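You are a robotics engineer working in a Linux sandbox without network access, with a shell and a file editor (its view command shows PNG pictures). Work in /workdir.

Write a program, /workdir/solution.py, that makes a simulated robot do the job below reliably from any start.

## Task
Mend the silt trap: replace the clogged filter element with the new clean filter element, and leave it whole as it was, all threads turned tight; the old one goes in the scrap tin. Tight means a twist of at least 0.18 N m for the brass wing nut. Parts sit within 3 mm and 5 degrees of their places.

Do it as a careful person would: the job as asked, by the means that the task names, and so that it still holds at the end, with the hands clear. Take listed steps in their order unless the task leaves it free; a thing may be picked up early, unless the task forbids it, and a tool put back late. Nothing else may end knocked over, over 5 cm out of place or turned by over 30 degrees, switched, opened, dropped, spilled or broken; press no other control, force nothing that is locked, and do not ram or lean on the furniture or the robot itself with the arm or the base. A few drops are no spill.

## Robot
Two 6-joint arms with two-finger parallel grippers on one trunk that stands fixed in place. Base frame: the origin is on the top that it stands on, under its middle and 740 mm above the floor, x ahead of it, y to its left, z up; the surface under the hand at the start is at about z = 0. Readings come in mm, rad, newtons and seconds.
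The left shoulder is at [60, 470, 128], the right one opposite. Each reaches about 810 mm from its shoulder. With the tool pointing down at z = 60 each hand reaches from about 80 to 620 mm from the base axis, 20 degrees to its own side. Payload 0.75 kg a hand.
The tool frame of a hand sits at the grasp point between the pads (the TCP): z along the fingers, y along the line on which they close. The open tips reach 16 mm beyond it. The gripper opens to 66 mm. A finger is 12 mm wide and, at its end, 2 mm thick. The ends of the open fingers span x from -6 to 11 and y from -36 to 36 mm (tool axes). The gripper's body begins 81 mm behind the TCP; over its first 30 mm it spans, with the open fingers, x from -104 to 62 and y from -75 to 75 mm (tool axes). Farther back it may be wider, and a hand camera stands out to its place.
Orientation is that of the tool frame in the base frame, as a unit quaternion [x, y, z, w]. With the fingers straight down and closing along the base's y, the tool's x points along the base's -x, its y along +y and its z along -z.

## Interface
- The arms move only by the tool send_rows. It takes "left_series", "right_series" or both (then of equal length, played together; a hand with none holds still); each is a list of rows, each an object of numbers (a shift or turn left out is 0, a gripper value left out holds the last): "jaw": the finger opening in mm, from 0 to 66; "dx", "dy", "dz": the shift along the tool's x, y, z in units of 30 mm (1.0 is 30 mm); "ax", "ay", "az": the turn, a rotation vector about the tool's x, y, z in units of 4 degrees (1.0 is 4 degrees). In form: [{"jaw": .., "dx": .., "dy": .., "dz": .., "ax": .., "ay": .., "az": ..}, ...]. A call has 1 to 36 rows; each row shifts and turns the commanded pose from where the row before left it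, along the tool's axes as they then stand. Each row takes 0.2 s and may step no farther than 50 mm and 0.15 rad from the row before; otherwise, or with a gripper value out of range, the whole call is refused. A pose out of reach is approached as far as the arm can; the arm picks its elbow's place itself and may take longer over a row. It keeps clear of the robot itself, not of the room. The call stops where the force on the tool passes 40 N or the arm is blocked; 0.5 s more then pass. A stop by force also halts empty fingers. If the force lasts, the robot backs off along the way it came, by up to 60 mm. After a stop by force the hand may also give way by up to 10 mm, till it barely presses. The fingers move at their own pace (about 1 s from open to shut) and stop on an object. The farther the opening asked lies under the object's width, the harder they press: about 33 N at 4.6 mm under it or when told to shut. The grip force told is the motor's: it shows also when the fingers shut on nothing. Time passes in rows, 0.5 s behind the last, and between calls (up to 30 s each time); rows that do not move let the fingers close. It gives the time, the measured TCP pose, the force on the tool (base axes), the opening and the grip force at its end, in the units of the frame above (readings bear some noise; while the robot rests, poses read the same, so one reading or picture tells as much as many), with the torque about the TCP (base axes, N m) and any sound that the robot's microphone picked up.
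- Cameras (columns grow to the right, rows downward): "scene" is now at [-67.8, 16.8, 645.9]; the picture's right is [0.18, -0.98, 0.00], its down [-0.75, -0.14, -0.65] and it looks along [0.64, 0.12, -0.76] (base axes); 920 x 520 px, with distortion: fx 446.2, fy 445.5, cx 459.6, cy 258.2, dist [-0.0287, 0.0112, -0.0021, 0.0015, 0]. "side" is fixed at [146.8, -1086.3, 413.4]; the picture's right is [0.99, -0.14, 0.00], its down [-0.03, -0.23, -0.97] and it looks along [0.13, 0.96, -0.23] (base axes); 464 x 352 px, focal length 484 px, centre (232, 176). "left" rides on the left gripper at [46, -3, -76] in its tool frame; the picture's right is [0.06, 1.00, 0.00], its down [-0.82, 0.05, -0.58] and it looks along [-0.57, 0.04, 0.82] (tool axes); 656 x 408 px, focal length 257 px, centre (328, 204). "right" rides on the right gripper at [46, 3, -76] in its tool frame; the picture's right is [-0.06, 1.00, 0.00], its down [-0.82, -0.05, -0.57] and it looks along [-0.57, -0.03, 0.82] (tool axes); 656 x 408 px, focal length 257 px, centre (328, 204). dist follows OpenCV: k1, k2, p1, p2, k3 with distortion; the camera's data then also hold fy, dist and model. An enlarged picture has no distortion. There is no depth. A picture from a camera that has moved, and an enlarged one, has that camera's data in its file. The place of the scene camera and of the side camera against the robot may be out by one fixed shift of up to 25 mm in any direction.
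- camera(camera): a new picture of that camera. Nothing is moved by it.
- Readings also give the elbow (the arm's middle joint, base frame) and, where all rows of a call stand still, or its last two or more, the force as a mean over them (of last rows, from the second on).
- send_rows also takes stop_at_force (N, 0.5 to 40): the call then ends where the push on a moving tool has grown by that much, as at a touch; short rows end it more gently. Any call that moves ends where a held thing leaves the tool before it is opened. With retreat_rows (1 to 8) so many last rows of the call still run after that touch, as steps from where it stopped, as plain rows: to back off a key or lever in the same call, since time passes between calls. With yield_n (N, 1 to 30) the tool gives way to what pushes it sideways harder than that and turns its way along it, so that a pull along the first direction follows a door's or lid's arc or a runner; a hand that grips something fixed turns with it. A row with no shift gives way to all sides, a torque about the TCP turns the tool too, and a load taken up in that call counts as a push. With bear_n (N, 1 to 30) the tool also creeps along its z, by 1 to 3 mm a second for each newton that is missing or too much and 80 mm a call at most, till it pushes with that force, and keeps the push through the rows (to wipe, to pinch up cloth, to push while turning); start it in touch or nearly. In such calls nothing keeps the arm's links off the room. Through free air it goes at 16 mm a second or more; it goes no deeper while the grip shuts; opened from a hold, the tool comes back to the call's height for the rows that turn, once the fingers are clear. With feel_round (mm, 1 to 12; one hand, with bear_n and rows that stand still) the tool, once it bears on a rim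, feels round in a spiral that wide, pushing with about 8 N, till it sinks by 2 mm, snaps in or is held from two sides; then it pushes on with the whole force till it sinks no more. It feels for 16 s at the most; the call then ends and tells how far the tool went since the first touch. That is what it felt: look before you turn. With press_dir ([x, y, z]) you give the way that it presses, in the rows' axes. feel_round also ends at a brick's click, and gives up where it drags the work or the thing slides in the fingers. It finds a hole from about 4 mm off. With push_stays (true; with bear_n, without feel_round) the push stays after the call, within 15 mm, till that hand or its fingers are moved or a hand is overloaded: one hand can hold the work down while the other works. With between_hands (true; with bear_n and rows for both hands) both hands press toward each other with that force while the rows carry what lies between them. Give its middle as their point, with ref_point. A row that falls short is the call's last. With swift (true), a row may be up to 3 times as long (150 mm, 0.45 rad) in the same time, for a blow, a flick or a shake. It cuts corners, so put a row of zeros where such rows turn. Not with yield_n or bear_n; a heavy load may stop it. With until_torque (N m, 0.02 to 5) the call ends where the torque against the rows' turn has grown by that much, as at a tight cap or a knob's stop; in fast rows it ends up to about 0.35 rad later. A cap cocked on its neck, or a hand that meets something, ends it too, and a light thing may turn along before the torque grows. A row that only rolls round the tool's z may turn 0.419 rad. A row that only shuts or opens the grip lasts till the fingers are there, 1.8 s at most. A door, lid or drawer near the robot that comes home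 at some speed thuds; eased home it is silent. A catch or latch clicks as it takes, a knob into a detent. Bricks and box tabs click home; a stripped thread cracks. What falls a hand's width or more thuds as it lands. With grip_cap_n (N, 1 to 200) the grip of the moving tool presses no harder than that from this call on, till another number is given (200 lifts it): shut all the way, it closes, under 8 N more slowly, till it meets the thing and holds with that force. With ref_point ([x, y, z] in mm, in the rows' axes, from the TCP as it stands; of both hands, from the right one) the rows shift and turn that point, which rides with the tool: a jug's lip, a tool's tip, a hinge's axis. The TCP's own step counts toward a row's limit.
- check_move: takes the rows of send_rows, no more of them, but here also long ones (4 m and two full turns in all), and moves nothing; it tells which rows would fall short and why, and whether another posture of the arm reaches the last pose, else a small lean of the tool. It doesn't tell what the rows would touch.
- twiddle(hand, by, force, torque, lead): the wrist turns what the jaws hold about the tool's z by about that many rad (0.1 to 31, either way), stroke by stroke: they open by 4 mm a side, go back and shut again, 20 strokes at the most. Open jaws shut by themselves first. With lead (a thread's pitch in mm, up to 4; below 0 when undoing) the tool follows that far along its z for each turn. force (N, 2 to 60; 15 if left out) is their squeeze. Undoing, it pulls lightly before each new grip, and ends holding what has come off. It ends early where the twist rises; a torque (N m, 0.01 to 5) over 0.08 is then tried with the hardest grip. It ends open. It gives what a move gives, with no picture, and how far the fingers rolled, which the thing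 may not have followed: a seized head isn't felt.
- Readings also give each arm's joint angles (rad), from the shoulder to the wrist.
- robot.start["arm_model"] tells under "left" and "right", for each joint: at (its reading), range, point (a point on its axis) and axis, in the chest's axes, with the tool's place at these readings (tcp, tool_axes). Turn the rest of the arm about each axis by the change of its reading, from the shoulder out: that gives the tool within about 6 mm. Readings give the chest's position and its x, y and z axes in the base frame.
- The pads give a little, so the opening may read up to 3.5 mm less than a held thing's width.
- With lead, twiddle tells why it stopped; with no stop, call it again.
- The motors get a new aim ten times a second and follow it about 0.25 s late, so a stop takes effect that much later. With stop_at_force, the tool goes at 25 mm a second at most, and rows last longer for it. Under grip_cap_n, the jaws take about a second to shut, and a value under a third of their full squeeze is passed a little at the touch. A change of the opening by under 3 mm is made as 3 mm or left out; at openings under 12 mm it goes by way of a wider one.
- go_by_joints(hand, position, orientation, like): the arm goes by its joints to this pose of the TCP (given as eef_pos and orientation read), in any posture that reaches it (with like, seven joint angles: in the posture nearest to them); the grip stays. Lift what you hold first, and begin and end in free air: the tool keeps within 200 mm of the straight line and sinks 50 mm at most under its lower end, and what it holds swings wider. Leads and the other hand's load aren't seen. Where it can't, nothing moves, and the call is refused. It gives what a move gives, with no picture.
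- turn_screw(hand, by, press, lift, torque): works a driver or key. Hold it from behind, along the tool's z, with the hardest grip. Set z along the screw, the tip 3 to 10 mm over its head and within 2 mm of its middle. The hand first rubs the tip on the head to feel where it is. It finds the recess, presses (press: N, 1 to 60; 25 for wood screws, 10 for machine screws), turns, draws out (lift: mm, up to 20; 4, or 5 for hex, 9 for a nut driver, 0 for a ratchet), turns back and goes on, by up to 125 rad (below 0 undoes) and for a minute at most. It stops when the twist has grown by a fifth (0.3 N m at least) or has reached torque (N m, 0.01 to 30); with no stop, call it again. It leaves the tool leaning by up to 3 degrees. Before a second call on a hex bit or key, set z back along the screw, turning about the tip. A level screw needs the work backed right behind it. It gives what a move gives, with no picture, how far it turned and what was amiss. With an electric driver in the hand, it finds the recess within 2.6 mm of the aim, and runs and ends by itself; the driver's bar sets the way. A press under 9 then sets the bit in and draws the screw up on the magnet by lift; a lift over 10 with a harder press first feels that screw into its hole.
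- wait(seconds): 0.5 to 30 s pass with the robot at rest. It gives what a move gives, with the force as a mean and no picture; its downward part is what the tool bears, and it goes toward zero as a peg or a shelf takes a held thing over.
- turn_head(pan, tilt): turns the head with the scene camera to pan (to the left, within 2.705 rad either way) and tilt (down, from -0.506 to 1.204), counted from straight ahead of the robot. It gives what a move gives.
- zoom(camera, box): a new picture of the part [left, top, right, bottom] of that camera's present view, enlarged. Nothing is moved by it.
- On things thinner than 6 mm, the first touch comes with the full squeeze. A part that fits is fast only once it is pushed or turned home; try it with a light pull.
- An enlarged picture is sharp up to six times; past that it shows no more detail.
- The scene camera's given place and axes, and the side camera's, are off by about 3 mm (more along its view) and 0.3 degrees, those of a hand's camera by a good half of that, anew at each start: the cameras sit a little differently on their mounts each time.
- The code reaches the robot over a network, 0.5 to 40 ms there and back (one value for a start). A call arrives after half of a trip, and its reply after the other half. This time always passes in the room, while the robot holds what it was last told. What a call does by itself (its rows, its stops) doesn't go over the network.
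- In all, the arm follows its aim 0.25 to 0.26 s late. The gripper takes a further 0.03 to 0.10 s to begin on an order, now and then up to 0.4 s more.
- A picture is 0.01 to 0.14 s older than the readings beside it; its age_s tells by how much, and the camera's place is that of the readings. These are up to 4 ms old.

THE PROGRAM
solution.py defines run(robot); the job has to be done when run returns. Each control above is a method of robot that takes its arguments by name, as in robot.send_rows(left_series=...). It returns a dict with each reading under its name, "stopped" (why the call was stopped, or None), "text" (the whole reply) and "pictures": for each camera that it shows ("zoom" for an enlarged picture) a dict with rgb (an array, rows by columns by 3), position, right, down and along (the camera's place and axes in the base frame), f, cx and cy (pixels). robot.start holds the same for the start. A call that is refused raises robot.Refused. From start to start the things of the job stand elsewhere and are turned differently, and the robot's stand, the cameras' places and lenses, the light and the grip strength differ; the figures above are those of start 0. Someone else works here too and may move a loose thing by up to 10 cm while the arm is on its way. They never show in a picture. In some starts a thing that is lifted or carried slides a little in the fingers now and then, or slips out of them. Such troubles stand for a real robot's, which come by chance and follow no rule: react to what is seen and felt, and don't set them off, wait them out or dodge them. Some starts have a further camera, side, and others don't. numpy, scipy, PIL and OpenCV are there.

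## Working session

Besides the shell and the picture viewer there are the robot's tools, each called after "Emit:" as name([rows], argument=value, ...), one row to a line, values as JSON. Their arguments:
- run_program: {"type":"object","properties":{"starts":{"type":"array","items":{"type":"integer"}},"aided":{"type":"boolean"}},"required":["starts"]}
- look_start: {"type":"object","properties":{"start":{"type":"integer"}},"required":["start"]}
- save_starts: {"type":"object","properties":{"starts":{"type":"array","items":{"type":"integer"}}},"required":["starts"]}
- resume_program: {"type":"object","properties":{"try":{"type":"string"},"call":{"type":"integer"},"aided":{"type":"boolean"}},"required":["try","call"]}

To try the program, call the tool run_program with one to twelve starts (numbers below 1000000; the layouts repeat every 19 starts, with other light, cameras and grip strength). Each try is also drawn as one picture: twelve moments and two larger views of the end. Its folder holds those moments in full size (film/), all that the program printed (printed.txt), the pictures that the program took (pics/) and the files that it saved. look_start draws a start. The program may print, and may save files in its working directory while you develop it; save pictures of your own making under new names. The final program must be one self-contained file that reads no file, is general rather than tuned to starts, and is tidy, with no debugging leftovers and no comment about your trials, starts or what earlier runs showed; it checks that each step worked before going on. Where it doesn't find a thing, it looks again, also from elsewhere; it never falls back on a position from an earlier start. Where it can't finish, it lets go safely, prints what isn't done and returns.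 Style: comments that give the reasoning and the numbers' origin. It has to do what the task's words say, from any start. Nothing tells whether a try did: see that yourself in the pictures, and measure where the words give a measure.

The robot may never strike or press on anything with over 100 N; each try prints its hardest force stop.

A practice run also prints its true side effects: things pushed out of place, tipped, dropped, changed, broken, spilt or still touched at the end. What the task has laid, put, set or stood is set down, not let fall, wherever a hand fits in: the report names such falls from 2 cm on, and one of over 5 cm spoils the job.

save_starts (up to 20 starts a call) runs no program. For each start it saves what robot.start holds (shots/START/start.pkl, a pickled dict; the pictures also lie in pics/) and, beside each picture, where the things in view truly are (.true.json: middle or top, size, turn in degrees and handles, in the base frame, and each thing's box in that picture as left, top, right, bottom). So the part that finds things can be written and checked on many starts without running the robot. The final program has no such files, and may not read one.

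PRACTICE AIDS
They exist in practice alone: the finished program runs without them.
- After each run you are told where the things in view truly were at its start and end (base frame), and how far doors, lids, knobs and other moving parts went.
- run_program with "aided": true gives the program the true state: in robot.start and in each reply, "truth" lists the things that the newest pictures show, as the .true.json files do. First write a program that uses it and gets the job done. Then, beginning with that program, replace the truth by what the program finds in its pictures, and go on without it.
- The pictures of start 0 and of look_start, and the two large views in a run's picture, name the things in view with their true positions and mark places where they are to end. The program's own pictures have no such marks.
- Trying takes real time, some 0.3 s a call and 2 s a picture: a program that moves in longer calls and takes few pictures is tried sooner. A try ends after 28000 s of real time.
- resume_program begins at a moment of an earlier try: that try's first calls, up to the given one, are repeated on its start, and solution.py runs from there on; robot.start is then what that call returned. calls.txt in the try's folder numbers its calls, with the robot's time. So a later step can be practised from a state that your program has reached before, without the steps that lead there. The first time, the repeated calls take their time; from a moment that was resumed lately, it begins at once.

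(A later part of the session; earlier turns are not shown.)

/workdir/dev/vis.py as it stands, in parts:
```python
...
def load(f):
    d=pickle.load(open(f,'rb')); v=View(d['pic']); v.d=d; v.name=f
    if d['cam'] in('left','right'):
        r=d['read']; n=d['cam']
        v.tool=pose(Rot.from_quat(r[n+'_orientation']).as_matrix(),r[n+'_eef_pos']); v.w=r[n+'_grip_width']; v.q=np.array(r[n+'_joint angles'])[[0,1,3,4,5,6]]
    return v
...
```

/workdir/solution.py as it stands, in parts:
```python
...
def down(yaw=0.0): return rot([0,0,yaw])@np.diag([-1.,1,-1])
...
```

```bash
cd /workdir; for f in ec e8 e9 e10 e11 e12 e13 e14 e7; do echo "== $f"; cat dev/$f.py; done; cat dev/sn.py; cat mont.py
```

```text
== ec
E=np.array([[0.9978256734712841, 0.06572384454126197, -0.004929667361445059, -0.16363910655297786], [-0.06576665885337811, 0.9977935896823642, -0.009093897516772378, 21.95391905847673], [0.004321104585849737, 0.009398332165773026, 0.9999464982726127, -5.960202917526203], [0.0, 0.0, 0.0, 1.0]])
def tr(b,name):
    for t in (b.last.get('truth') or []):
        if name in t['name']: return t['centre'],t['yaw'],t['tilt']
def trs(b):
    b.snap('scene')
    for t in b.truth: 
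        if 'centre' in t and not any(k in t['name'] for k in ('board','leaflet','tin')): print('    ',t['name'],t['centre'],t['size'],t['yaw'],t['tilt'],t['foot_top_z'])
def roll(A,a,n=1,**kw):
    cm=[]
    for i in range(n):
        q=A.qc.copy(); q[5]+=a*(i+1)/n; cm.append(q)
    return A.send(cm,**kw)
def G(p,yaw=0,dz=0): return inv(E)@pose(down(np.radians(yaw)),np.array(p,float)+[0,0,dz])
_T=pose(down(),[285,30,200]); D=inv(inv(E)@_T)@_T
def G(p,yaw=0,dz=0): return pose(down(np.radians(yaw)),np.array(p,float)+[0,0,dz])@inv(D)
== e8
def run(robot):
    b=Bot(robot); L=b.L; R=b.Rr; C=np.array([285,30,0.])
    L.trim(G(C,12,157))
    L.jaw(0,grip_cap_n=25); L.st('shut')
    b.snap('left','held',[228,90,428,215])
    for z in (165,175,190):
        L.go(G(C,12,z),step=3,n=2); L.st('up'); b.snap('left','held',[228,70,428,195]); b.zoom_at('right',C+[0,0,150],35); print(tr(b,'nut'))
    L.go(G(C,0,240),n=2); L.st('up'); b.zoom_at('right',C+[0,0,225],25); b.snap('left','held',[228,70,428,195]);b.zoom_at('right',C+[0,0,140],22)
    trs(b)
    P=[400,170,0]
    L.go(G(P,0,200),n=0); L.go(G(P,0,45)); L.st('over'); trs(b)
    for z in (38,34,31,29): L.go(G(P,0,z),step=2,n=2); L.st('dn'); print(tr(b,'nut'))
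    L.jaw(60); L.go(G(P,0,90),n=1); b.snap('left','put',[164,0,492,204]); trs(b)
    L.go(G(P,0,200),n=0); L.jaw(66); L.go(G(C,0,200)); b.snap('left','bowl',[164,0,492,204])
    L.go(G(C,0,150),step=5); b.snap('left','bowl',[228,90,428,215])
    L.go(G(C,0,122),step=5); L.st('at bowl'); b.snap('left','bowl'); b.zoom_at('right',C+[0,0,120],50)
    L.jaw(0,grip_cap_n=20); L.st('shut'); b.snap('left','bowl'); b.snap('left','bowl',[164,80,492,284])
    for z in (135,160,200,245):
        L.go(G(C,0,z),step=4,n=2); L.st('up'); b.snap('left','held'); b.zoom_at('right',C+[0,0,120],75); trs(b)
== e9
def run(robot):
    b=Bot(robot); L=b.L; R=b.Rr; C=np.array([285,30,0.])
    b.zoom_at('right',C+[0,0,135],30)
    L.go(G(C,0,270),n=0); b.zoom_at('right',C+[0,0,200],40)
    P=[290,200,0]
    L.go(G(P,0,250),n=0); L.go(G(P,0,100)); L.st('over'); trs(b)
    for z in (90,85,82,80): L.go(G(P,0,z),step=2,n=2); L.st('dn'); print(tr(b,'bowl'))
    L.jaw(66); L.go(G(P,0,150),step=5,n=1); b.snap('left','put',[164,0,492,204]); trs(b)
    L.go(G(P,0,200),n=0);  L.go(G(C,0,200)); b.snap('left','disc',[164,0,492,204])
    L.go(G(C,0,150),step=5); b.snap('left','disc',[228,70,428,195])
    L.go(G(C,0,121),step=5); L.st('at disc'); b.zoom_at('right',C+[0,0,115],35)
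    L.jaw(0,grip_cap_n=20); L.st('shut'); b.snap('left','disc',[200,80,456,240])
    for z in (135,175,245):
        L.go(G(C,0,z),step=4,n=2); L.st('up'); b.snap('left','held',[200,60,456,220]); b.zoom_at('right',C+[0,0,z-10],25); trs(b)
    b.zoom_at('right',C+[0,0,115],35)
    P=[400,250,0]
    L.go(G(P,0,200),n=0); L.go(G(P,0,40)); L.st('over'); trs(b)
    for z in (30,26,23,21): L.go(G(P,0,z),step=2,n=2); L.st('dn'); print(tr(b,'disc'))
    L.jaw(60); L.go(G(P,0,90),step=5,n=1); b.snap('left','put',[164,0,492,204]); trs(b)
    L.go(G(P,0,200),n=0);  L.go(G(C,0,200)); b.snap('left','old',[164,0,492,204])
    L.go(G(C,0,150),step=5); b.snap('left','old',[228,70,428,195])
    L.go(G(C,0,98),step=5); L.st('at old'); b.zoom_at('right',C+[0,0,100],35)
    L.jaw(0,grip_cap_n=20); L.st('shut'); b.snap('left','old',[200,80,456,240])
    for z in (110,175,245):
        L.go(G(C,0,z),step=4,n=2); L.st('up'); b.snap('left','held',[164,0,492,204]); b.zoom_at('right',C+[0,0,z-40],35); trs(b)
    b.zoom_at('right',C+[0,0,55],45);b.zoom_at('scene',C+[0,0,70],70)
== e10
def run(robot):
    b=Bot(robot); L=b.L; R=b.Rr; C=np.array([285,30,0.])
    def put(P,z0,name,w=62):
        L.go(G(P,0,230),n=0); L.go(G(P,0,z0+15))
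        for z in (z0+6,z0+2,z0): L.go(G(P,0,z),step=2,n=2)
        L.st('put'); L.jaw(w); L.go(G(P,0,z0+50),step=5,n=0); L.go(G(P,0,200),n=0)
    def pick(P,z0,name,yaw=0):
        L.jaw(66); L.go(G(P,yaw,200),n=0); L.go(G(P,yaw,z0+60)); b.snap('left',name,[164,0,492,204]); L.go(G(P,yaw,z0),step=5); L.jaw(0,grip_cap_n=25); L.st('shut')
        L.go(G(P,yaw,z0+30),step=5,n=0); L.go(G(P,0,250),n=0)
    def down_to(zs,name):
        for z in zs:
            L.go(G(C,0,z),step=3,n=2); L.st('ins %g'%z); print('      ',tr(b,name))
    put([400,330,0],58,'old')
    pick([197,343,0],58,'clean')
    L.go(G(C,0,215)); b.snap('left','clean',[164,0,492,280]);trs(b)
    down_to([190,130,115,108,102,98],'clean'); L.jaw(60); L.go(G(C,0,200),step=8,n=0); trs(b)
    pick([400,249,0],23,'disc')
    L.go(G(C,0,185)); b.snap('left','disc',[200,60,456,220]);trs(b)
    down_to([170,165,160,150,130,124,121],'disc'); L.jaw(60); L.go(G(C,0,200),step=8,n=0); trs(b)
    pick([291,200,0],82,'bowl')
    L.go(G(C,0,240)); b.snap('left','bowl');trs(b)
    down_to([215,190,160,150,145,140,135,128,124,122],'bowl'); L.jaw(66); L.go(G(C,0,200),step=8,n=0); trs(b)
    pick([391,174,0],27,'nut')
    L.go(G(C,0,185)); b.snap('left','nut',[228,70,428,195]);trs(b)
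    down_to([174,170,166,160,156,154],'nut'); b.snap('left','nut',[228,90,428,215])
== e11
def run(robot):
    b=Bot(robot); L=b.L; R=b.Rr; C=np.array([285,30,0.])
    z=155
    for k in range(11):
        roll(L,-np.pi); L.st('turned'); t=tr(b,'nut'); print(k+1,t)
        L.jaw(56); roll(L,np.pi); z-=.5
        L.trim(G(C,0,z),ztol=1.2,tol=.7,n=3)
        L.jaw(0,grip_cap_n=25); L.st('shut')
== e12
def run(robot):
    b=Bot(robot); L=b.L; R=b.Rr; C=np.array([285,30,0.])
    def fine(n,a):
        for i in range(n):
            q=L.qc.copy(); q[5]+=a
            L.send([q,q,q,q]); print('qc %.3f q %.3f lag %.3f Tz %.2f w %.1f'%(L.qc[5],L.q[5],L.qc[5]-L.q[5],L.rd('torque')[2],L.rd('grip_width')),tr(b,'nut'),tr(b,'bowl'),b.last['text'][:0], [k for k in b.last if 'sound' in k or 'heard' in k])
            if abs(L.rd('torque')[2])>.6: break
    roll(L,-2.6)
    fine(60,-.04)
    print(b.last['text'])
== e13
def run(robot):
    b=Bot(robot); L=b.L; R=b.Rr; C=np.array([285,30,0.])
    L.jaw(58); L.go(G(C,0,175),step=5,n=0); print(tr(b,'nut'))
    L.go(G(C,90,175)); L.jaw(27,grip_cap_n=200); L.go(G(C,90,146),step=4); L.st('in'); print(tr(b,'nut')); b.snap('left','clutch',[228,90,428,215]); b.zoom_at('right',C+[0,0,145],35)
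    for k in range(12):
        a=5.2
        n=13 if k<5 else 36
        ok=roll(L,-a,n,until_torque=.1); L.st('turned'); print(k,tr(b,'nut'),L.q[5],L.qc[5])
        if not ok: break
        L.send([L.qc+[0,0,0,0,0,.3]]); L.jaw(58); roll(L,a-.3); L.trim(G(C,90,146-.7*k),n=2)
        t=tr(b,'nut'); d=(t[1]-90+90)%180-90
        d=(t[1]-90)%180-90; print('   rel',d)
        # fingers lie along yaw+90; wings along t[1]; turn so that the fingers are 45 degrees before the wings
        w=(t[1]+45-180)%180
        if w>0: w-=180
        roll(L,np.radians(w)); L.jaw(27); roll(L,0); a0=L.qc[5]
        ok=roll(L,-2.5-a0,int((a0+2.5)/(.4 if k<4 else .14))+1,until_torque=.1); L.st('turned'); print(k,tr(b,'nut'),L.q[5],L.qc[5])
        if not ok: break
        L.send([L.qc+[0,0,0,0,0,.3]]); L.jaw(58); roll(L,2.7-L.qc[5]); 
        t=tr(b,'nut'); w=(t[1]+45-180)%180
        if w>0: w-=180
        roll(L,np.radians(w)); L.jaw(27); break
    for k in range(12):
        if not ok: break
        a0=L.qc[5]
        ok=roll(L,-2.5-a0,min(36,int((a0+2.5)/.14)+1),until_torque=.1); L.st('turned'); print(k,tr(b,'nut'),L.q[5],L.qc[5])
        if not ok: break
        L.send([L.qc+[0,0,0,0,0,.3]]); L.jaw(58); roll(L,2.7-L.qc[5]);  t=tr(b,'nut'); L.trim(G(C,90,t[0][2]+1),n=2)
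        w=(t[1]+45-180)%180
        if w>0: w-=180
        roll(L,np.radians(w)); L.jaw(27)
    b.snap('left','clutch',[228,90,428,215]); b.zoom_at('right',C+[0,0,145],35)
== e14
def run(robot):
    b=Bot(robot); L=b.L; R=b.Rr; C=np.array([285,30,0.])
    for i in range(34):
        q=L.qc.copy(); q[5]-=.04
        L.send([q,q,q]); print('qc %.3f q %.3f lag %.3f Tz %.2f w %.1f'%(L.qc[5],L.q[5],L.qc[5]-L.q[5],L.rd('torque')[2],L.rd('grip_width')),L.rd('mean force'),L.rd('grasp_force'),tr(b,'nut'),tr(b,'head'),[l for l in b.last['text'].split('\n') if not l.startswith(('left','right','chest','head','time'))])
== e7
E=np.array([[0.9978256734712841, 0.06572384454126197, -0.004929667361445059, -0.16363910655297786], [-0.06576665885337811, 0.9977935896823642, -0.009093897516772378, 21.95391905847673], [0.004321104585849737, 0.009398332165773026, 0.9999464982726127, -5.960202917526203], [0.0, 0.0, 0.0, 1.0]])
def tr(b,name):
    for t in b.last.get('truth') or []:
        if name in t['name']: return t['centre'],t['yaw'],t['tilt']
def roll(A,a,n=1,**kw):
    cm=[]
    for i in range(n):
        q=A.qc.copy(); q[5]+=a*(i+1)/n; cm.append(q)
    return A.send(cm,**kw)
def run(robot):
    b=Bot(robot); L=b.L; R=b.Rr; C=np.array([285,30,0.])
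    z=155
    b.snap('left','z',[228,90,428,215]); print(b.truth)
    yaw=np.radians(-10)
    for k in range(22):
        print(L.trim(inv(E)@pose(down(yaw),C+[0,0,z]),ztol=1.2,tol=.7,n=3))
        roll(L,-np.pi)
        L.jaw(0,grip_cap_n=25); L.st('shut')
        roll(L,np.pi+.03)
        L.st('turned')
        L.jaw(56); t=tr(b,'nut'); print(k+9,t, {k:v for k,v in b.last.items() if 'sound' in k})
        if k%2==1: b.snap('left','z',[228,90,428,215]); b.zoom_at('right',C+[0,0,145],35)
        if t:
            z=t[0][2]+10; yaw=np.radians((t[1]+180)%180-90)
import sys,pickle,glob
from PIL import Image, ImageDraw
run=sys.argv[1]; cols=int(sys.argv[2]); sc=float(sys.argv[3]); ids=[int(a) for a in sys.argv[4:]]
if not ids:
    for f in sorted(glob.glob(run+'/snap*.pkl')):
        d=pickle.load(open(f,'rb')); print(f[-7:-4],d['cam'],d['tag'],round(d['pic']['f']),end=' | ')
    sys.exit()
ims=[]
for i in ids:
    d=pickle.load(open(run+'/snap%03d.pkl'%i,'rb')); im=Image.fromarray(d['pic']['rgb']); im=im.resize((int(im.width*sc),int(im.height*sc)),Image.LANCZOS)
    ImageDraw.Draw(im).text((3,3),'%d %s %s'%(i,d['cam'],d['tag']),fill=(255,255,0)); ims.append(im)
w=max(i.width for i in ims);h=max(i.height for i in ims)
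W=Image.new('RGB',(w*cols,h*((len(ims)+cols-1)//cols)))
for k,i in enumerate(ims): W.paste(i,((k%cols)*w,(k//cols)*h))
W.save('/workdir/pics/a.png')
import sys
from PIL import Image, ImageDraw
def mont(files,out,cols=2,scale=1.0,crop=None,label=True):
    ims=[Image.open(f).convert('RGB') for f in files]
    if crop: ims=[i.crop(crop) for i in ims]
    ims=[i.resize((int(i.width*scale),int(i.height*scale)),Image.LANCZOS) for i in ims]
    w=max(i.width for i in ims);h=max(i.height for i in ims)
    W=Image.new('RGB',(w*cols,h*((len(ims)+cols-1)//cols)))
    d=ImageDraw.Draw(W)
    for k,i in enumerate(ims):
        W.paste(i,((k%cols)*w,(k//cols)*h))
        if label: d.text(((k%cols)*w+3,(k//cols)*h+3),'/'.join(str(files[k]).split('/')[-3::2]),fill=(255,255,0))
    W.save(out)
if __name__=='__main__':
    mont(sys.argv[4:],sys.argv[1],int(sys.argv[2]),float(sys.argv[3]))
```

View /workdir/start0/pics/000_scene.png

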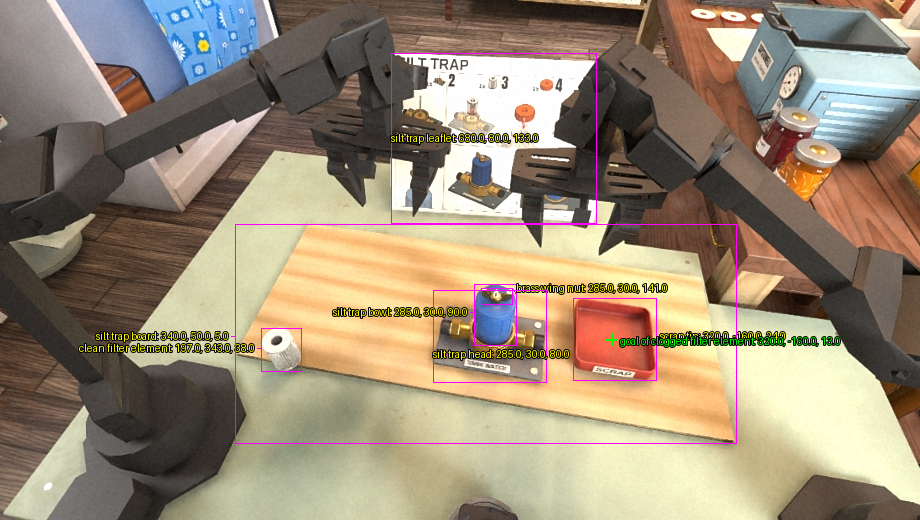

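```bash
cd /workdir; python3 mont.py pics/a.png 4 0.5 $(for i in 0 1 2 3 4 5 6 7 8 9 10 11 12 13 14 15 16 17 18; do ls shots/$i/pics/*scene.png; done); cat shots/3/pics/*scene.true.json | head -c 3000; ls runs; ls runs/012_start0 | head -30
```

```text
{"time_s": 0.0, "things": [{"name": "clean filter element", "centre": [132.0, 67.0, 22.0], "size": [43.0, 43.0, 58.0], "yaw": 80.0, "tilt": 90, "foot_top_z": [0.0, 43.0], "box": [406, 294, 445, 341]}, {"name": "silt trap bowl", "centre": [285.0, 30.0, 90.0], "size": [58.0, 58.0, 82.0], "yaw": -90.0, "tilt": 0, "foot_top_z": [49.0, 131.0], "box": [439, 178, 480, 238]}, {"name": "brass wing nut", "centre": [285.0, 30.0, 141.0], "size": [44.0, 17.0, 20.0], "yaw": -90.0, "tilt": 0, "foot_top_z": [131.0, 151.0], "box": [444, 183, 475, 198]}, {"name": "scrap tin", "top": [320.0, -160.0, 13.0], "size": [114.0, 114.0], "yaw": -90.0}, {"name": "scrap tin", "centre": [320.0, -160.0, 24.0], "size": [120.0, 120.0, 30.0], "yaw": -90.0, "tilt": 0, "foot_top_z": [9.0, 39.0], "box": [537, 186, 615, 259]}, {"name": "silt trap head", "centre": [285.0, 30.0, 80.0], "size": [170.0, 110.0, 142.0], "yaw": -90.0, "tilt": 0, "foot_top_z": [9.0, 151.0], "box": [404, 183, 511, 268]}, {"name": "silt trap board", "centre": [340.0, 50.0, 5.0], "size": [760.0, 300.0, 9.0], "yaw": -90.0, "tilt": 0, "foot_top_z": [0.0, 9.0], "box": [212, 131, 684, 308]}, {"name": "silt trap leaflet", "centre": [702.0, 62.0, 133.0], "size": [420.0, 193.0, 265.0], "yaw": -91.0, "tilt": 0, "foot_top_z": [0.0, 265.0], "box": [352, -12, 581, 111]}, {"name": "jar of marmalade", "centre": [610.0, -450.0, 170.0], "size": [72.0, 72.0, 100.0], "yaw": 170.0, "tilt": 0, "foot_top_z": [120.0, 220.0], "box": [726, 13, 799, 79]}]}002_start0
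003_start0
004_start0
005_start0
005_start1
005_start15
005_start2
005_start4
005_start8
006_start0
007_start0
008_start0
009_start0
010_start0
011_start0
012_start0
013_start0
014_start0
015_start0
016_start0
017_start0
calls.txt
film
film.png
pics
printed.txt
snap001.pkl
snap002.pkl
snap003.pkl
snap004.pkl
snap005.pkl
snap006.pkl
snap007.pkl
snap008.pkl
snap009.pkl
snap010.pkl
snap011.pkl
snap012.pkl
snap013.pkl
snap014.pkl
snap015.pkl
snap016.pkl
solution.py
```

View /workdir/pics/a.png

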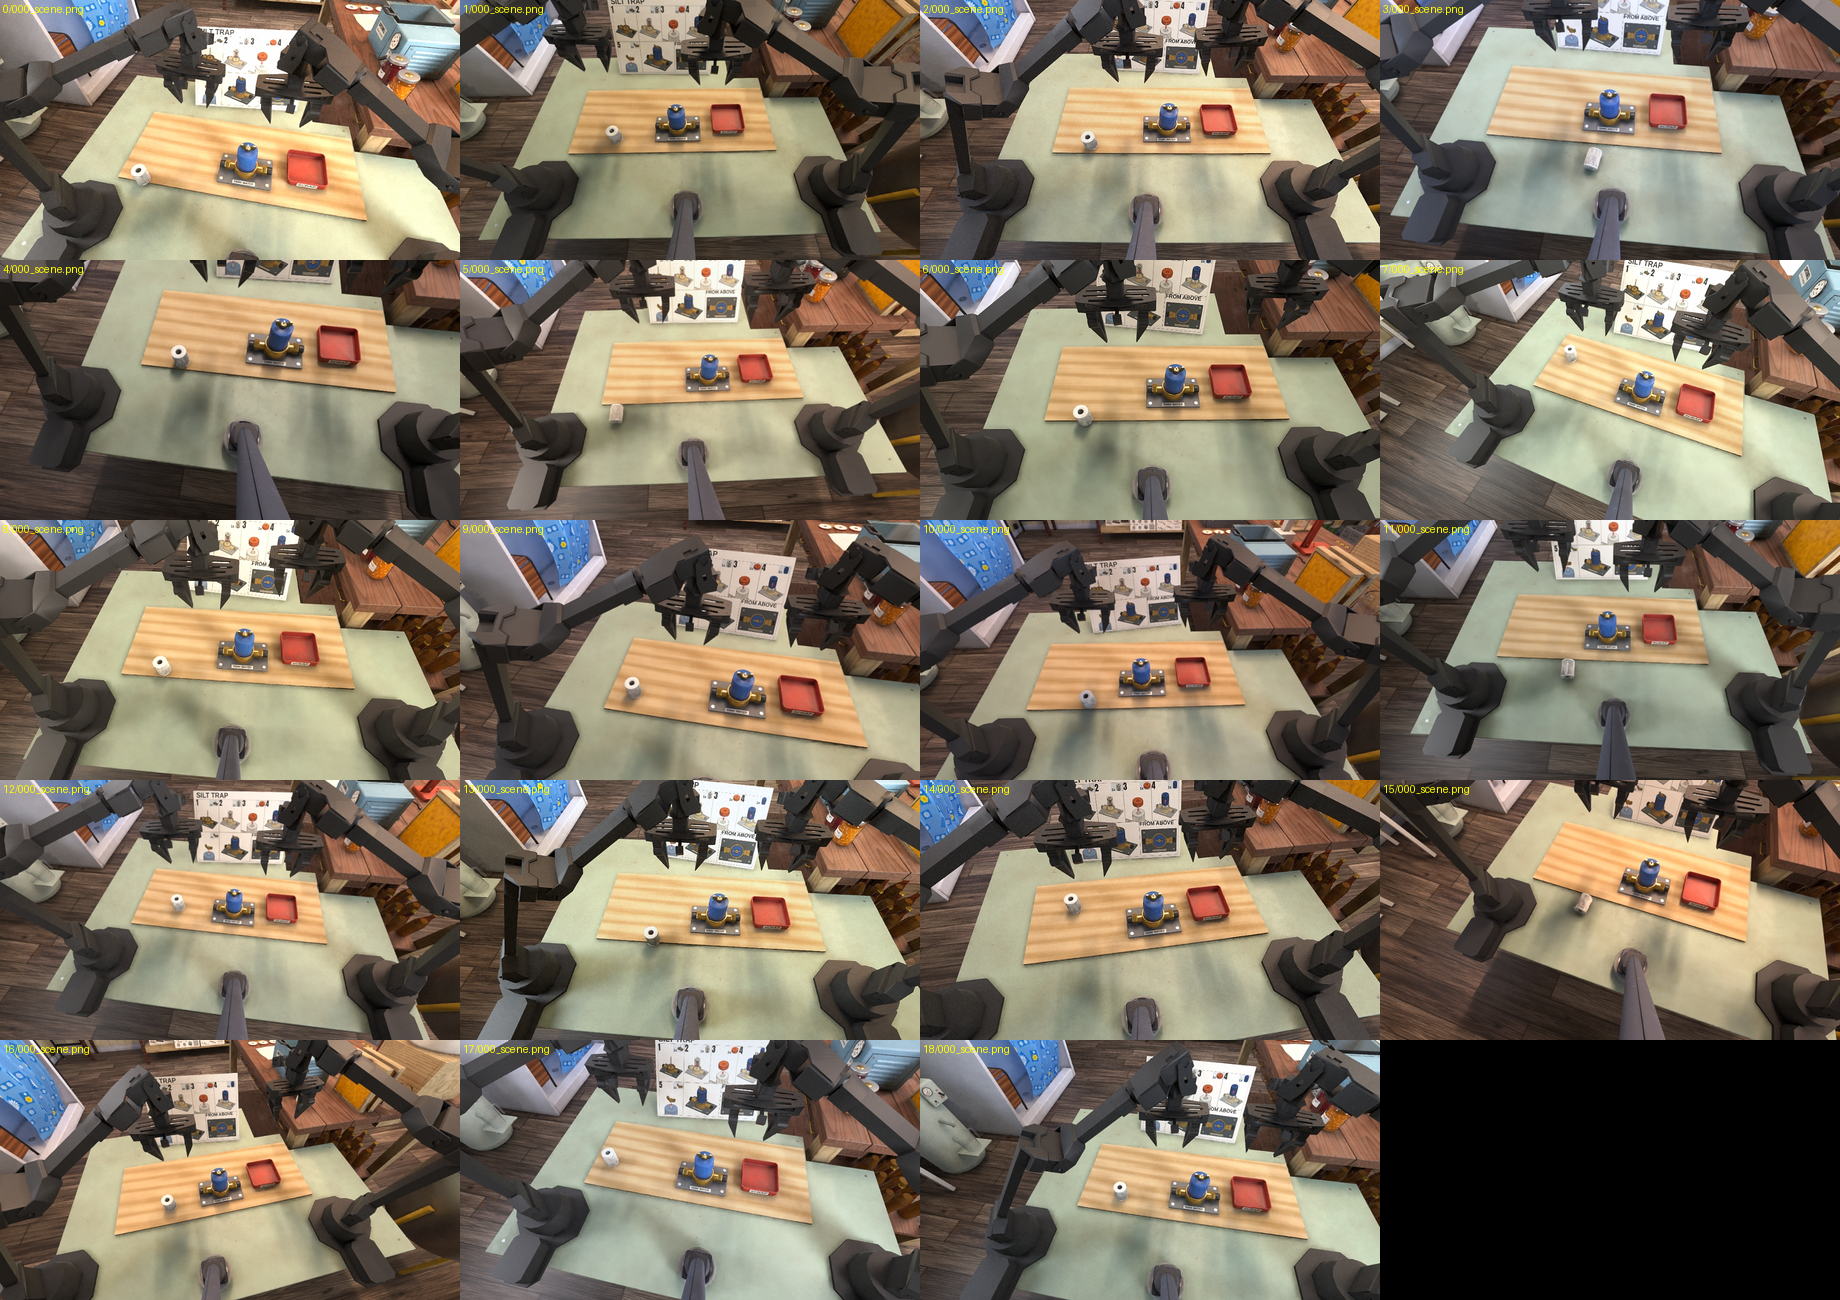

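```bash
cd /workdir; python3 - <<'E'
import json,glob,pickle,numpy as np
for s in range(19):
    T={}
    for f in glob.glob('shots/%d/pics/*.true.json'%s):
        for t in json.load(open(f))['things']:
            if 'centre' in t: T[t['name']]=t
    S=pickle.load(open('shots/%d/start.pkl'%s,'rb'))
    e=T['clean filter element']
    print(s,'trap',T['silt trap head']['centre'][:2],T['silt trap head']['yaw'],'nut',T['brass wing nut']['yaw'],'el',e['centre'],e['yaw'],e['tilt'],'tin',T['scrap tin']['centre'][:2],'leaf',T['silt trap leaflet']['centre'][:2],T['silt trap leaflet']['yaw'],'L',S['left_eef_pos'],'R',S['right_eef_pos'],[ (k,v['centre']) for k,v in T.items() if not any(w in k for w in('silt','scrap','filter','nut'))], 'side' in S['pictures'])
E
```

```text
0 trap [285.0, 30.0] -90.0 nut -90.0 el [197.0, 343.0, 38.0] -175.0 0 tin [320.0, -160.0] leaf [680.0, 80.0] -85.0 L [308.6, 175.0, 275.6] R [285.3, -53.0, 274.0] [] True
1 trap [285.0, 30.0] -90.0 nut -90.0 el [250.0, 259.0, 38.0] 78.0 0 tin [320.0, -160.0] leaf [686.0, 95.0] -92.0 L [338.7, 245.9, 276.3] R [278.6, -78.9, 275.0] [] True
2 trap [285.0, -70.0] -90.0 nut -90.0 el [221.0, 195.0, 38.0] -140.0 0 tin [320.0, -260.0] leaf [687.0, -23.0] -94.0 L [286.9, 43.6, 274.3] R [304.0, -181.8, 276.5] [] True
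3 trap [285.0, 30.0] -90.0 nut -90.0 el [132.0, 67.0, 22.0] 80.0 90 tin [320.0, -160.0] leaf [702.0, 62.0] -91.0 L [328.7, 134.1, 274.8] R [316.0, -160.2, 275.5] [('jar of marmalade', [610.0, -450.0, 170.0])] TrueTraceback (most recent call last):
  File "<stdin>", line 9, in <module>
KeyError: 'silt trap leaflet'
```

```bash
cd /workdir; python3 - <<'E'
import pickle,numpy as np,glob,json,cv2
np.set_printoptions(suppress=True,precision=5,linewidth=200)
for f in ['runs/012_start0/snap001.pkl','runs/012_start0/snap002.pkl','runs/012_start0/snap003.pkl','runs/012_start0/snap009.pkl']:
    d=pickle.load(open(f,'rb')); p=d['pic']; print(d['cam'],{k:v for k,v in p.items() if k!='rgb'})
S=pickle.load(open('shots/0/start.pkl','rb')); print(S.keys()); print({k:v for k,v in S['pictures']['left'].items() if k!='rgb'}); print({k:v for k,v in S['pictures']['scene'].items() if k!='rgb'})
for s in range(19):
    S=pickle.load(open('shots/%d/start.pkl'%s,'rb')); p=S['pictures']['scene']
    lab=cv2.cvtColor(p['rgb'].astype(np.float32)/255,cv2.COLOR_RGB2Lab)
    T={t['name']:t for t in json.load(open('shots/%d/pics/000_scene.true.json'%s))['things'] if 'centre' in t}
    out=[]
    for n in('clean filter element','silt trap bowl','scrap tin'):
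        l,t,r,b=T[n]['box']; w=r-l;h=b-t
        out.append(np.median(lab[t+h//4:b-h//4,l+w//4:r-w//4].reshape(-1,3),0).round())
    print(s,*out,round(p['f']),np.round(p['position']),S['head pan, tilt'],[round(S['pictures'][n]['f']) for n in('left','right')])
E
python3 dev/sn.py runs/012_start0 3 0.8 1 5 9 13 3 7
```

```text
left {'position': array([150.8, 336.7, 198.1]), 'right': array([-0.126 ,  0.9921, -0.0071]), 'down': array([0.8142, 0.1075, 0.5705]), 'along': array([ 0.5667,  0.0661, -0.8213]), 'f': 514.2, 'cx': 328.0, 'cy': 408.0, 'age_s': 0.027}
left {'position': array([240.2,  23.3, 296.2]), 'right': array([-0.1262,  0.9919, -0.0132]), 'down': array([0.817 , 0.1115, 0.5658]), 'along': array([ 0.5627,  0.0606, -0.8245]), 'f': 374.6, 'cx': 328.0, 'cy': 297.3, 'age_s': 0.043}
scene {'position': array([-67.8,  16.8, 645.9]), 'right': array([ 0.1786, -0.9839,  0.    ]), 'down': array([-0.7476, -0.1357, -0.6502]), 'along': array([ 0.6397,  0.1161, -0.7598]), 'f': 446.2, 'cx': 459.6, 'cy': 258.2, 'fy': 445.5, 'dist': array([-0.0287,  0.0112, -0.0021,  0.0015,  0.    ]), 'model': 'radial', 'age_s': 0.043}
left {'position': array([245. , 193.7, 222.2]), 'right': array([-0.1275,  0.9918, -0.0112]), 'down': array([0.8109, 0.1107, 0.5746]), 'along': array([ 0.5711,  0.0641, -0.8183]), 'f': 514.2, 'cx': 328.0, 'cy': 408.0, 'age_s': 0.013}
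dict_keys(['stopped', 'text', 'time_s', 'left_eef_pos', 'left_orientation', 'left_ft_force', 'left_torque', 'left_grip_width', 'left_grasp_force', 'left_joint angles', 'left_elbow', 'right_eef_pos', 'right_orientation', 'right_ft_force', 'right_torque', 'right_grip_width', 'right_grasp_force', 'right_joint angles', 'right_elbow', 'chest position', 'chest axes', 'head pan, tilt', 'pictures', 'arm_model'])
{'position': array([262.8, 172.1, 351.6]), 'right': array([-0.0596,  0.9981,  0.008 ]), 'down': array([0.821 , 0.0445, 0.5692]), 'along': array([ 0.5677,  0.0405, -0.8222]), 'f': 257.1, 'cx': 328.0, 'cy': 204.0, 'age_s': 0.023}
{'position': array([-67.8,  16.8, 645.9]), 'right': array([ 0.1786, -0.9839,  0.    ]), 'down': array([-0.7476, -0.1357, -0.6502]), 'along': array([ 0.6397,  0.1161, -0.7598]), 'f': 446.2, 'cx': 459.6, 'cy': 258.2, 'fy': 445.5, 'dist': array([-0.0287,  0.0112, -0.0021,  0.0015,  0.    ]), 'model': 'radial', 'age_s': 0.013}
0 [80. -0.  8.] [ 53.   7. -41.] [61. 51. 41.] 446 [-68.  17. 646.] [0.18, 0.862] [257, 257]
1 [56.  1.  7.] [ 28.   4. -23.] [56. 39. 32.] 369 [-81.  -2. 630.] [-0.024, 1.045] [257, 257]
2 [60.  1.  3.] [ 35.   8. -29.] [65. 42. 33.] 392 [-80.   1. 631.] [0.009, 1.031] [257, 257]
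3 [85.  2. -0.] [ 41.  13. -46.] [58. 37. 23.] 428 [-85.   7. 627.] [0.093, 1.089] [257, 257]
4 [53.  2.  6.] [ 26.   5. -21.] [56. 39. 26.] 452 [-94.   8. 620.] [0.117, 1.185] [257, 257]
5 [71.  5. 14.] [ 38.   6. -29.] [55. 45. 33.] 363 [-84.  -3. 627.] [-0.033, 1.086] [257, 257]
6 [69.  1.  8.] [ 32.   4. -25.] [52. 39. 28.] 436 [-80.  -0. 631.] [-0.005, 1.035] [257, 257]
7 [84.  0.  8.] [ 49.   7. -39.] [61. 43. 30.] 389 [-84.  29. 632.] [0.363, 1.023] [257, 257]
8 [90.  0. 11.] [ 46.   4. -34.] [51. 44. 34.] 414 [-79.   6. 632.] [0.072, 1.019] [257, 257]
9 [60.  3.  7.] [ 32.   6. -26.] [55. 43. 32.] 451 [-67.  15. 646.] [0.159, 0.857] [257, 257]
10 [58.  2. -2.] [ 31.   9. -31.] [54. 42. 31.] 384 [-68.  -3. 644.] [-0.033, 0.881] [257, 257]
11 [65.  1.  5.] [ 40.   9. -40.] [45. 37. 24.] 386 [-83.   3. 628.] [0.044, 1.075] [257, 257]
12 [79.  2.  6.] [ 41.   7. -36.] [60. 45. 33.] 358 [-78.  10. 633.] [0.115, 1.007] [257, 257]
13 [59.  0.  8.] [ 35.   6. -27.] [60. 42. 35.] 410 [-76.   5. 635.] [0.063, 0.988] [257, 257]
14 [60.  2.  6.] [ 33.   6. -27.] [56. 42. 31.] 442 [-76. -12. 635.] [-0.145, 0.981] [257, 257]
15 [65.  7. 15.] [ 31.   6. -22.] [66. 45. 35.] 396 [-93.  22. 622.] [0.319, 1.147] [257, 257]
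16 [66.  2.  9.] [ 34.   6. -25.] [59. 46. 36.] 351 [-74. -19. 638.] [-0.222, 0.944] [257, 257]
17 [83.  1. -0.] [ 48.  10. -46.] [52. 42. 27.] 411 [-79.  16. 633.] [0.192, 1.009] [257, 257]
18 [71. -0.  2.] [ 39.   8. -35.] [55. 40. 28.] 400 [-73.  14. 639.] [0.157, 0.934] [257, 257]
```

View /workdir/pics/a.png

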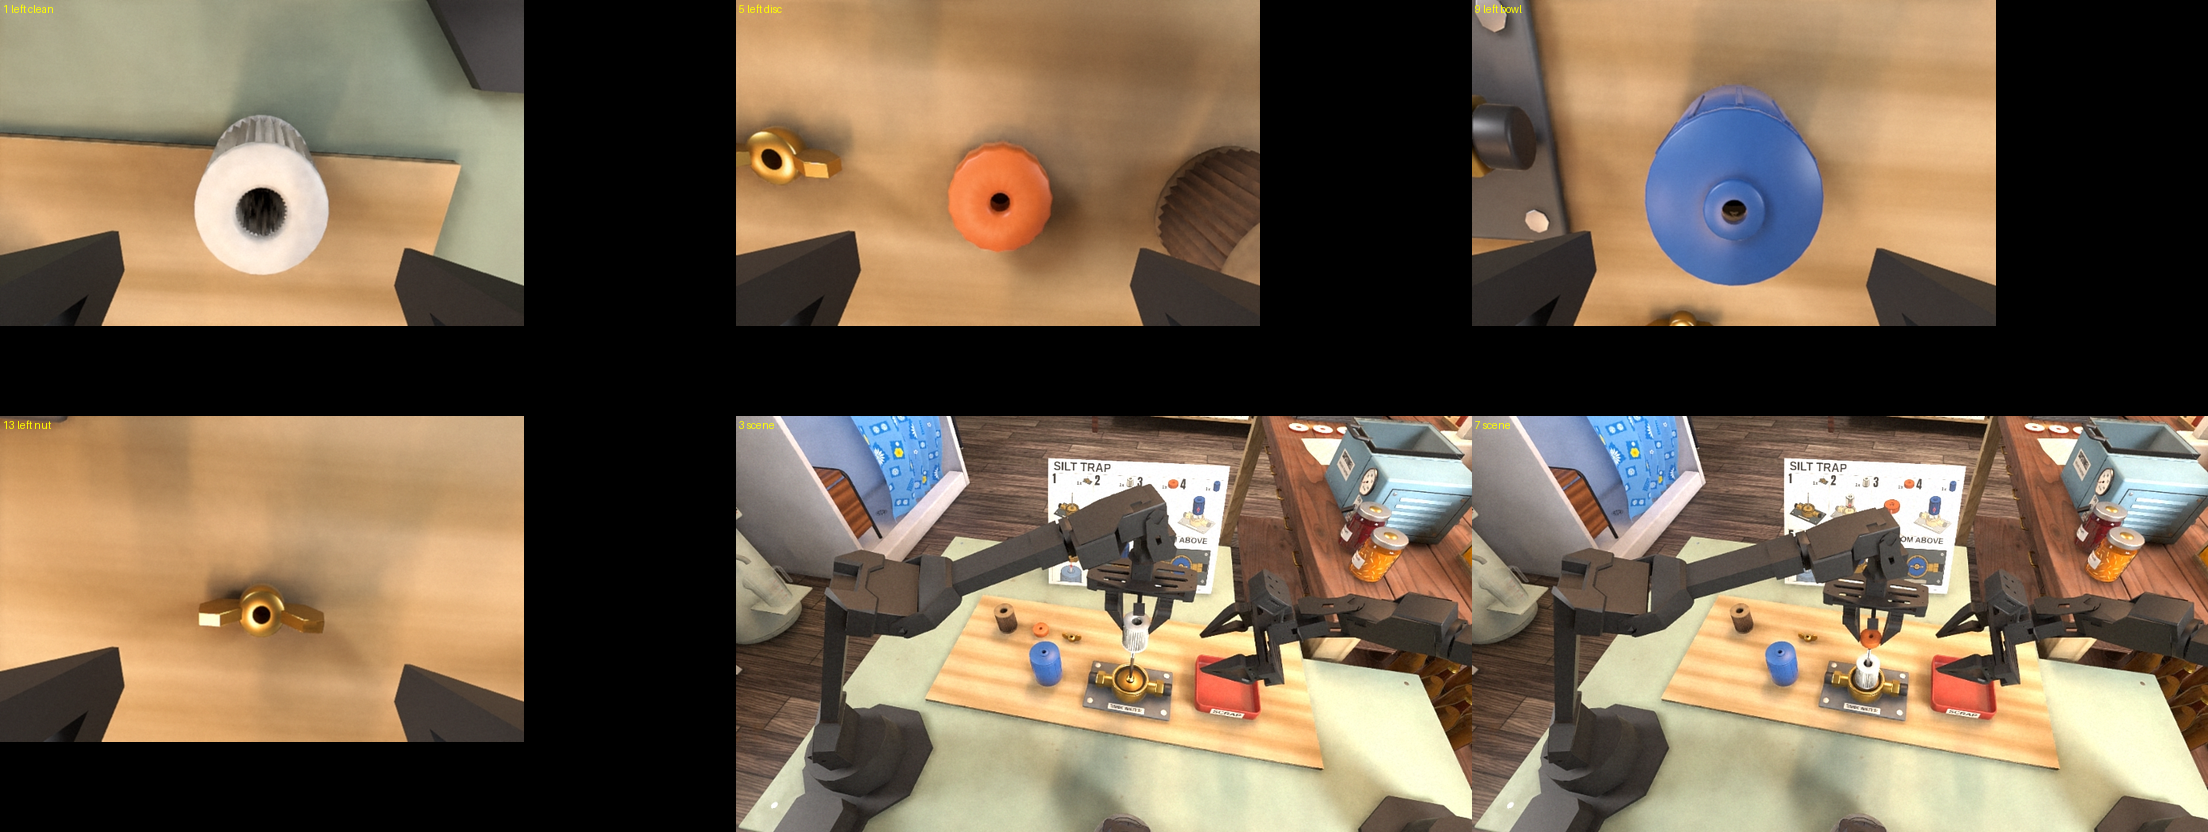

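```bash
mkdir -p /workdir/src; cd /workdir/src; cat > a_geo.py <<'E'
"""Mend the silt trap: put the clean filter element in place of the clogged one.

The trap is a stack on an upright rod: element, pressure disc, bowl, wing nut. The program
  1. finds the trap, its board, the tin and the clean element with the head camera,
  2. calibrates each arm by looking at the trap from several sides,
  3. undoes the nut, sets nut, bowl and disc aside and puts the old element in the tin,
  4. stacks the clean element, disc, bowl and nut on the rod and turns the nut tight.
Things are measured by fitting their edges to a picture, anew before and after every grip.
Lengths are in mm and angles in rad; a pose is a 4 x 4 matrix in the base frame.
"""
import functools
import itertools

import cv2
import numpy as np
from scipy.optimize import least_squares
from scipy.spatial.transform import Rotation


class Trouble(Exception):
    """A step has not worked. Whoever catches this looks again, or gives up."""


# ---------------------------------------------------------------------------- geometry

inv = np.linalg.inv
rad = np.radians
DOWN = np.diag([-1.0, 1.0, -1.0, 1.0])  # fingers straight down, hand camera looking along +x


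def shift(x=0.0, y=0.0, z=0.0):
    pose = np.eye(4)
    pose[:3, 3] = x, y, z
    return pose


def turn(x=0.0, y=0.0, z=0.0):
    pose = np.eye(4)
    pose[:3, :3] = cv2.Rodrigues(np.array([x, y, z], float))[0]
    return pose


def twist(values):
    return shift(*values[:3]) @ turn(*values[3:])


def rotvec(pose):
    return Rotation.from_matrix(pose[:3, :3]).as_rotvec()


def difference(goal, pose):
    """The shift and the turn, in base axes, that take a pose to the goal."""
    return np.r_[goal[:3, 3] - pose[:3, 3], rotvec(goal @ inv(pose))]


def apply(pose, points):
    return np.asarray(points, float) @ pose[:3, :3].T + pose[:3, 3]


def unit(vectors):
    return vectors / np.maximum(np.linalg.norm(vectors, axis=-1, keepdims=True), 1e-9)


def wrap(angle, period=2 * np.pi):
    return (angle + period / 2) % period - period / 2


def heading(pose):
    """The turn about the upright, told by the y axis, which is level in every pose used here."""
    return np.arctan2(-pose[0, 1], pose[1, 1])


def apart(a, b):
    """The level distance between the origins of two poses."""
    return np.hypot(*(a - b)[:2, 3])


def grid(*axes):
    return np.array(list(itertools.product(*axes)), float)


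E
cat > b_things.py <<'E'
# ---------------------------------------------------------------------------- the things
# An edge is a row of points, each with the edge's direction there. All sizes were measured on
# the things themselves, in enlarged pictures taken from several sides.

BOARD_TOP = 9.0
ROD_TOP = 151.0
LYING = turn(y=np.pi / 2)  # a round part on its side, its top toward +x


def segment(a, b, count):
    a, b = np.array(a, float), np.array(b, float)
    along = 0.04 + 0.92 * (np.arange(count)[:, None] + 0.5) / count  # corners are rounded
    return np.c_[a + (b - a) * along, np.tile(unit(b - a), (count, 1))]


def ring(radius, z, count, x=0.0, y=0.0):
    angle = (np.arange(count) + 0.5) * 2 * np.pi / count
    cos, sin = np.cos(angle), np.sin(angle)
    return np.c_[x + radius * cos, y + radius * sin, np.full(count, z), -sin, cos, 0 * angle]


def rectangle(x0, x1, y0, y1, z, spacing):
    corners = np.array([(x0, y0, z), (x0, y1, z), (x1, y1, z), (x1, y0, z), (x0, y0, z)])
    return np.vstack([segment(a, b, int(np.linalg.norm(b - a) / spacing) + 1)
                      for a, b in zip(corners, corners[1:])])


def in_cylinder(points, radius, z0, z1):
    x, y, z = np.moveaxis(points, -1, 0)
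    return (x * x + y * y < radius ** 2) & (z > z0) & (z < z1)


def in_head(points):
    """The trap's cup, its two pipes and its rod."""
    x, y, z = np.moveaxis(points, -1, 0)
    pipes = (abs(x) < 14) & (abs(y) < 86) & (z > 19) & (z < 46)
    return pipes | in_cylinder(points, 35, 17, 57) | in_cylinder(points, 3, 57, ROD_TOP)


def in_nut(points):
    x, y, z = np.moveaxis(points, -1, 0)
    y = abs(y)
    wings = ((abs(x) < 2) & (y < 20.6) & (z > np.maximum(2.3, 2.5 + 1.33 * (y - 16)))
             & (z < np.minimum(19.2, 11 + 1.23 * (y - 7.5))))
    return wings | in_cylinder(points, 7.7, 0.5, 11)


def in_tin(points):
    side = np.maximum(abs(points[..., 0]), abs(points[..., 1]))
    return (side > 57) & (side < 60) & (points[..., 2] < 28)


def nut_edges():
    wing = [(8.3, 1.8), (15.9, 2.5), (22, 10.15), (21.1, 19.7), (14.15, 19.7), (8, 12.1)]
    edges = [ring(8.1, 11.2, 32), ring(8.45, 0.9, 32), ring(3.37, 11.1, 16)]
    for side in (-1, 1):
        edges += [segment((x, side * y0, z0), (x, side * y1, z1), 5)
                  for x in (-2.16, 2.16) for (y0, z0), (y1, z1) in zip(wing, wing[1:])]
        edges += [segment((-2.16, side * y, z), (2.16, side * y, z), 3) for y, z in wing[1:5]]
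    return edges


def head_edges():
    """The base plate, its label and its four bolts."""
    return [rectangle(-55.1, 55.1, -85.2, 85.2, 13.2, 5), rectangle(-52.1, -39.9, -35.1, 35.1, 17.4, 4),
            *(ring(5.55, 18.5, 12, x, y) for x, y in grid((-42, 42), (-72, 72)))]


class Thing:
    """A thing's shape in its own frame (z up from its foot), and where it was last seen.

    solid tells which points lie in it; it is a little smaller than the thing, so that it hides
    the far edges only. wall is (radius, from z, to z) of a round wall, whose outline depends on
    where it is seen from. tint tells from Lab values which pixels may be its own.
    """

    def __init__(self, name, radius, height, edges, solid=None, wall=None, tint=None):
        self.name, self.radius, self.height = name, radius, height
        self.lines, self.wall, self.tint = np.vstack(edges), wall, tint
        self.solid = solid or (lambda points: np.zeros(points.shape[:-1], bool))
        self.pose = None

    def edges(self, eye):
        if self.wall is None:
            return self.lines
        radius, z0, z1 = self.wall
        towards = np.arctan2(eye[1], eye[0])
        aside = np.arccos(min(1.0, radius / np.hypot(*eye[:2])))
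        sides = radius * np.array([(np.cos(a), np.sin(a)) for a in (towards - aside, towards + aside)])
        return np.vstack([self.lines, *(segment((x, y, z0), (x, y, z1), int((z1 - z0) / 3.5)) for x, y in sides)])

    def middle(self, pose):
        return apply(pose, (0, 0, self.height / 2))


class Part(Thing):
    """A part of the stack. seat is the height of its foot in the trap; hold is how far over its
    foot the fingertips take it, and width is what the gripper reads then. gates are the heights
    of its foot at which, on the way down, a hole meets the rod or the spigot."""

    def __init__(self, *shape, seat, hold, width, gates=(ROD_TOP,), **more):
        super().__init__(*shape, **more)
        self.seat, self.hold, self.width, self.gates = seat, hold, width, gates


def element(name, tint):
    edges = [ring(21.5, z, 60) for z in (0.5, 57.5)] + [ring(8.3, z, 24) for z in (0.8, 57.2)]
    return Part(name, 21.5, 58, edges, lambda p: in_cylinder(p, 20.7, 0.9, 57.1), wall=(21.5, 2, 56),
                tint=tint, seat=49, hold=38, width=42.1, gates=(ROD_TOP, 62))


def blue(light, a, b):
    return b < -12


def make_things():
    closed = [*head_edges(), ring(28.9, 127, 72)]
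    return dict(
        board=Thing("board", 0, 0, [rectangle(-150, 150, -380, 380, BOARD_TOP, 12)]),
        head=Thing("trap", 35, ROD_TOP, head_edges(), in_head),
        closed=Thing("trap", 35, 180, closed, lambda p: in_head(p) | in_cylinder(p, 28.2, 57, 126.5)
                     | in_nut(p - (0, 0, 131)), wall=(29.3, 62, 120), tint=blue),
        tin=Thing("scrap tin", 60, 30, [rectangle(-59, 59, -59, 59, 30, 4)], in_tin,
                  tint=lambda light, a, b: (a > 25) & (b < 1.1 * a)),
        clean=element("clean element", lambda light, a, b: (light > 30) & (a > -4) & (np.hypot(a, b) < 22)),
        old=element("clogged element", lambda light, a, b: (light < 55) & (a > 1) & (b > 4) & (b < 30)),
        disc=Part("pressure disc", 17.4, 12.5, [ring(17.4, 0, 60), ring(17.4, 12.5, 60), ring(3.35, 10.8, 24)],
                  lambda p: in_cylinder(p, 16.9, 0.5, 12.2) & ~in_cylinder(p, 4.5, 9, 14), wall=(17.7, 1, 12),
                  tint=lambda light, a, b: (a > 25) & (b > 25), seat=107, hold=3, width=35.1),
        bowl=Part("bowl", 29.2, 82, [ring(28.9, 78, 60), ring(29.2, 0.1, 60), ring(9.8, 81.7, 30), ring(3.95, 82.2, 24)],
                  lambda p: in_cylinder(p, 28.2, 0.5, 77.5) | in_cylinder(p, 9, 70, 81), wall=(29.15, 2, 76),
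                  tint=blue, seat=49, hold=62, width=57.2, gates=(ROD_TOP, 120, 73)),
        nut=Part("wing nut", 22, 20, nut_edges(), in_nut, seat=131, hold=4, width=42.7,
                 tint=lambda light, a, b: (b > 18) & (a > -2) & (a < 0.45 * b)))


# The fingertips in the tool frame: their middle lies a little off the wrist's axis.
TIPS = np.array([2.7, 0.0, 15.6])
OPEN = 66.0


def fingers(opening):
    """The two fingers in the tool frame: the edges of their last 14 mm, and their bulk."""
    edges = []
    for side in (-1, 1):
        near, far = (TIPS + (x, side * opening / 2, 0) for x in (5, -5))
        outer = near + (0, side * 1.6, 0)
        edges += [segment(near, far, 10), segment(near, outer, 3),
                  segment(outer, outer + (2.5, side * 7.4, -14), 16), segment(far, far + (-2.4, 0, -14), 12)]

    def bulk(points):
        back, out = TIPS[2] - points[..., 2], abs(points[..., 1]) - opening / 2
        return ((back > -1) & (back < 90) & (abs(points[..., 0] - TIPS[0]) < 6 + 0.22 * back)
                & (out > -0.3) & (out < 3 + 0.55 * back))

    return Thing("fingers", 0, 0, edges), bulk


E
cat > c_vis.py <<'E'
# ---------------------------------------------------------------------------- seeing

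SPREAD = 4  # px: how far an edge may lie from a trial pose and still count for it
SIGHT_LINE = np.r_[np.arange(1, 20.0), np.arange(20, 260, 2.5)]  # mm toward the camera


def camera_pose(picture):
    pose = shift(*picture["position"])
    pose[:3, :3] = Rotation.from_matrix(np.c_[picture["right"], picture["down"], picture["along"]]).as_matrix()
    return pose


def zoom_box(picture, pose, points):
    """The box of a camera's view that holds the points; all of the view if there are none."""
    size = np.array(picture["rgb"].shape[1::-1], float)
    if points is None:
        return [0, 0, *size]
    local = apply(inv(pose), points)
    pixels = (picture["cx"], picture["cy"]) + picture["f"] * local[:, :2] / np.maximum(local[:, 2:], 10)
    low, high = np.clip(pixels.min(0), 0, size), np.clip(pixels.max(0), 0, size)
    half = size * np.clip(0.54 * max((high - low) / size), 1 / 12, 1 / 2)  # sharp up to six times
    middle = np.clip((low + high) / 2, half, size - half)
    return [*(middle - half), *(middle + half)]


class View:
    """An enlarged (so undistorted) picture, the camera's pose and what may hide things in it."""

    def __init__(self, picture, pose, screens=()):
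        self.pose, self.screens = pose, list(screens)
        self.f, self.centre = picture["f"], np.array([picture["cx"], picture["cy"]])
        self.size = np.array(picture["rgb"].shape[1::-1])
        self.colour = cv2.cvtColor(np.float32(picture["rgb"]) / 255, cv2.COLOR_RGB2Lab)
        # Lightness counts less than hue, since shadows have edges too.
        self.lab = cv2.GaussianBlur(self.colour * np.float32([0.7, 1, 1]), (0, 0), 0.8)

    def project(self, local):
        return self.centre + self.f * local[..., :2] / np.maximum(local[..., 2:], 1)

    def pixels(self, points):
        return self.project(apply(inv(self.pose), points))

    def shows(self, pixels):
        return ((pixels > 2) & (pixels < self.size - 2)).all(-1)

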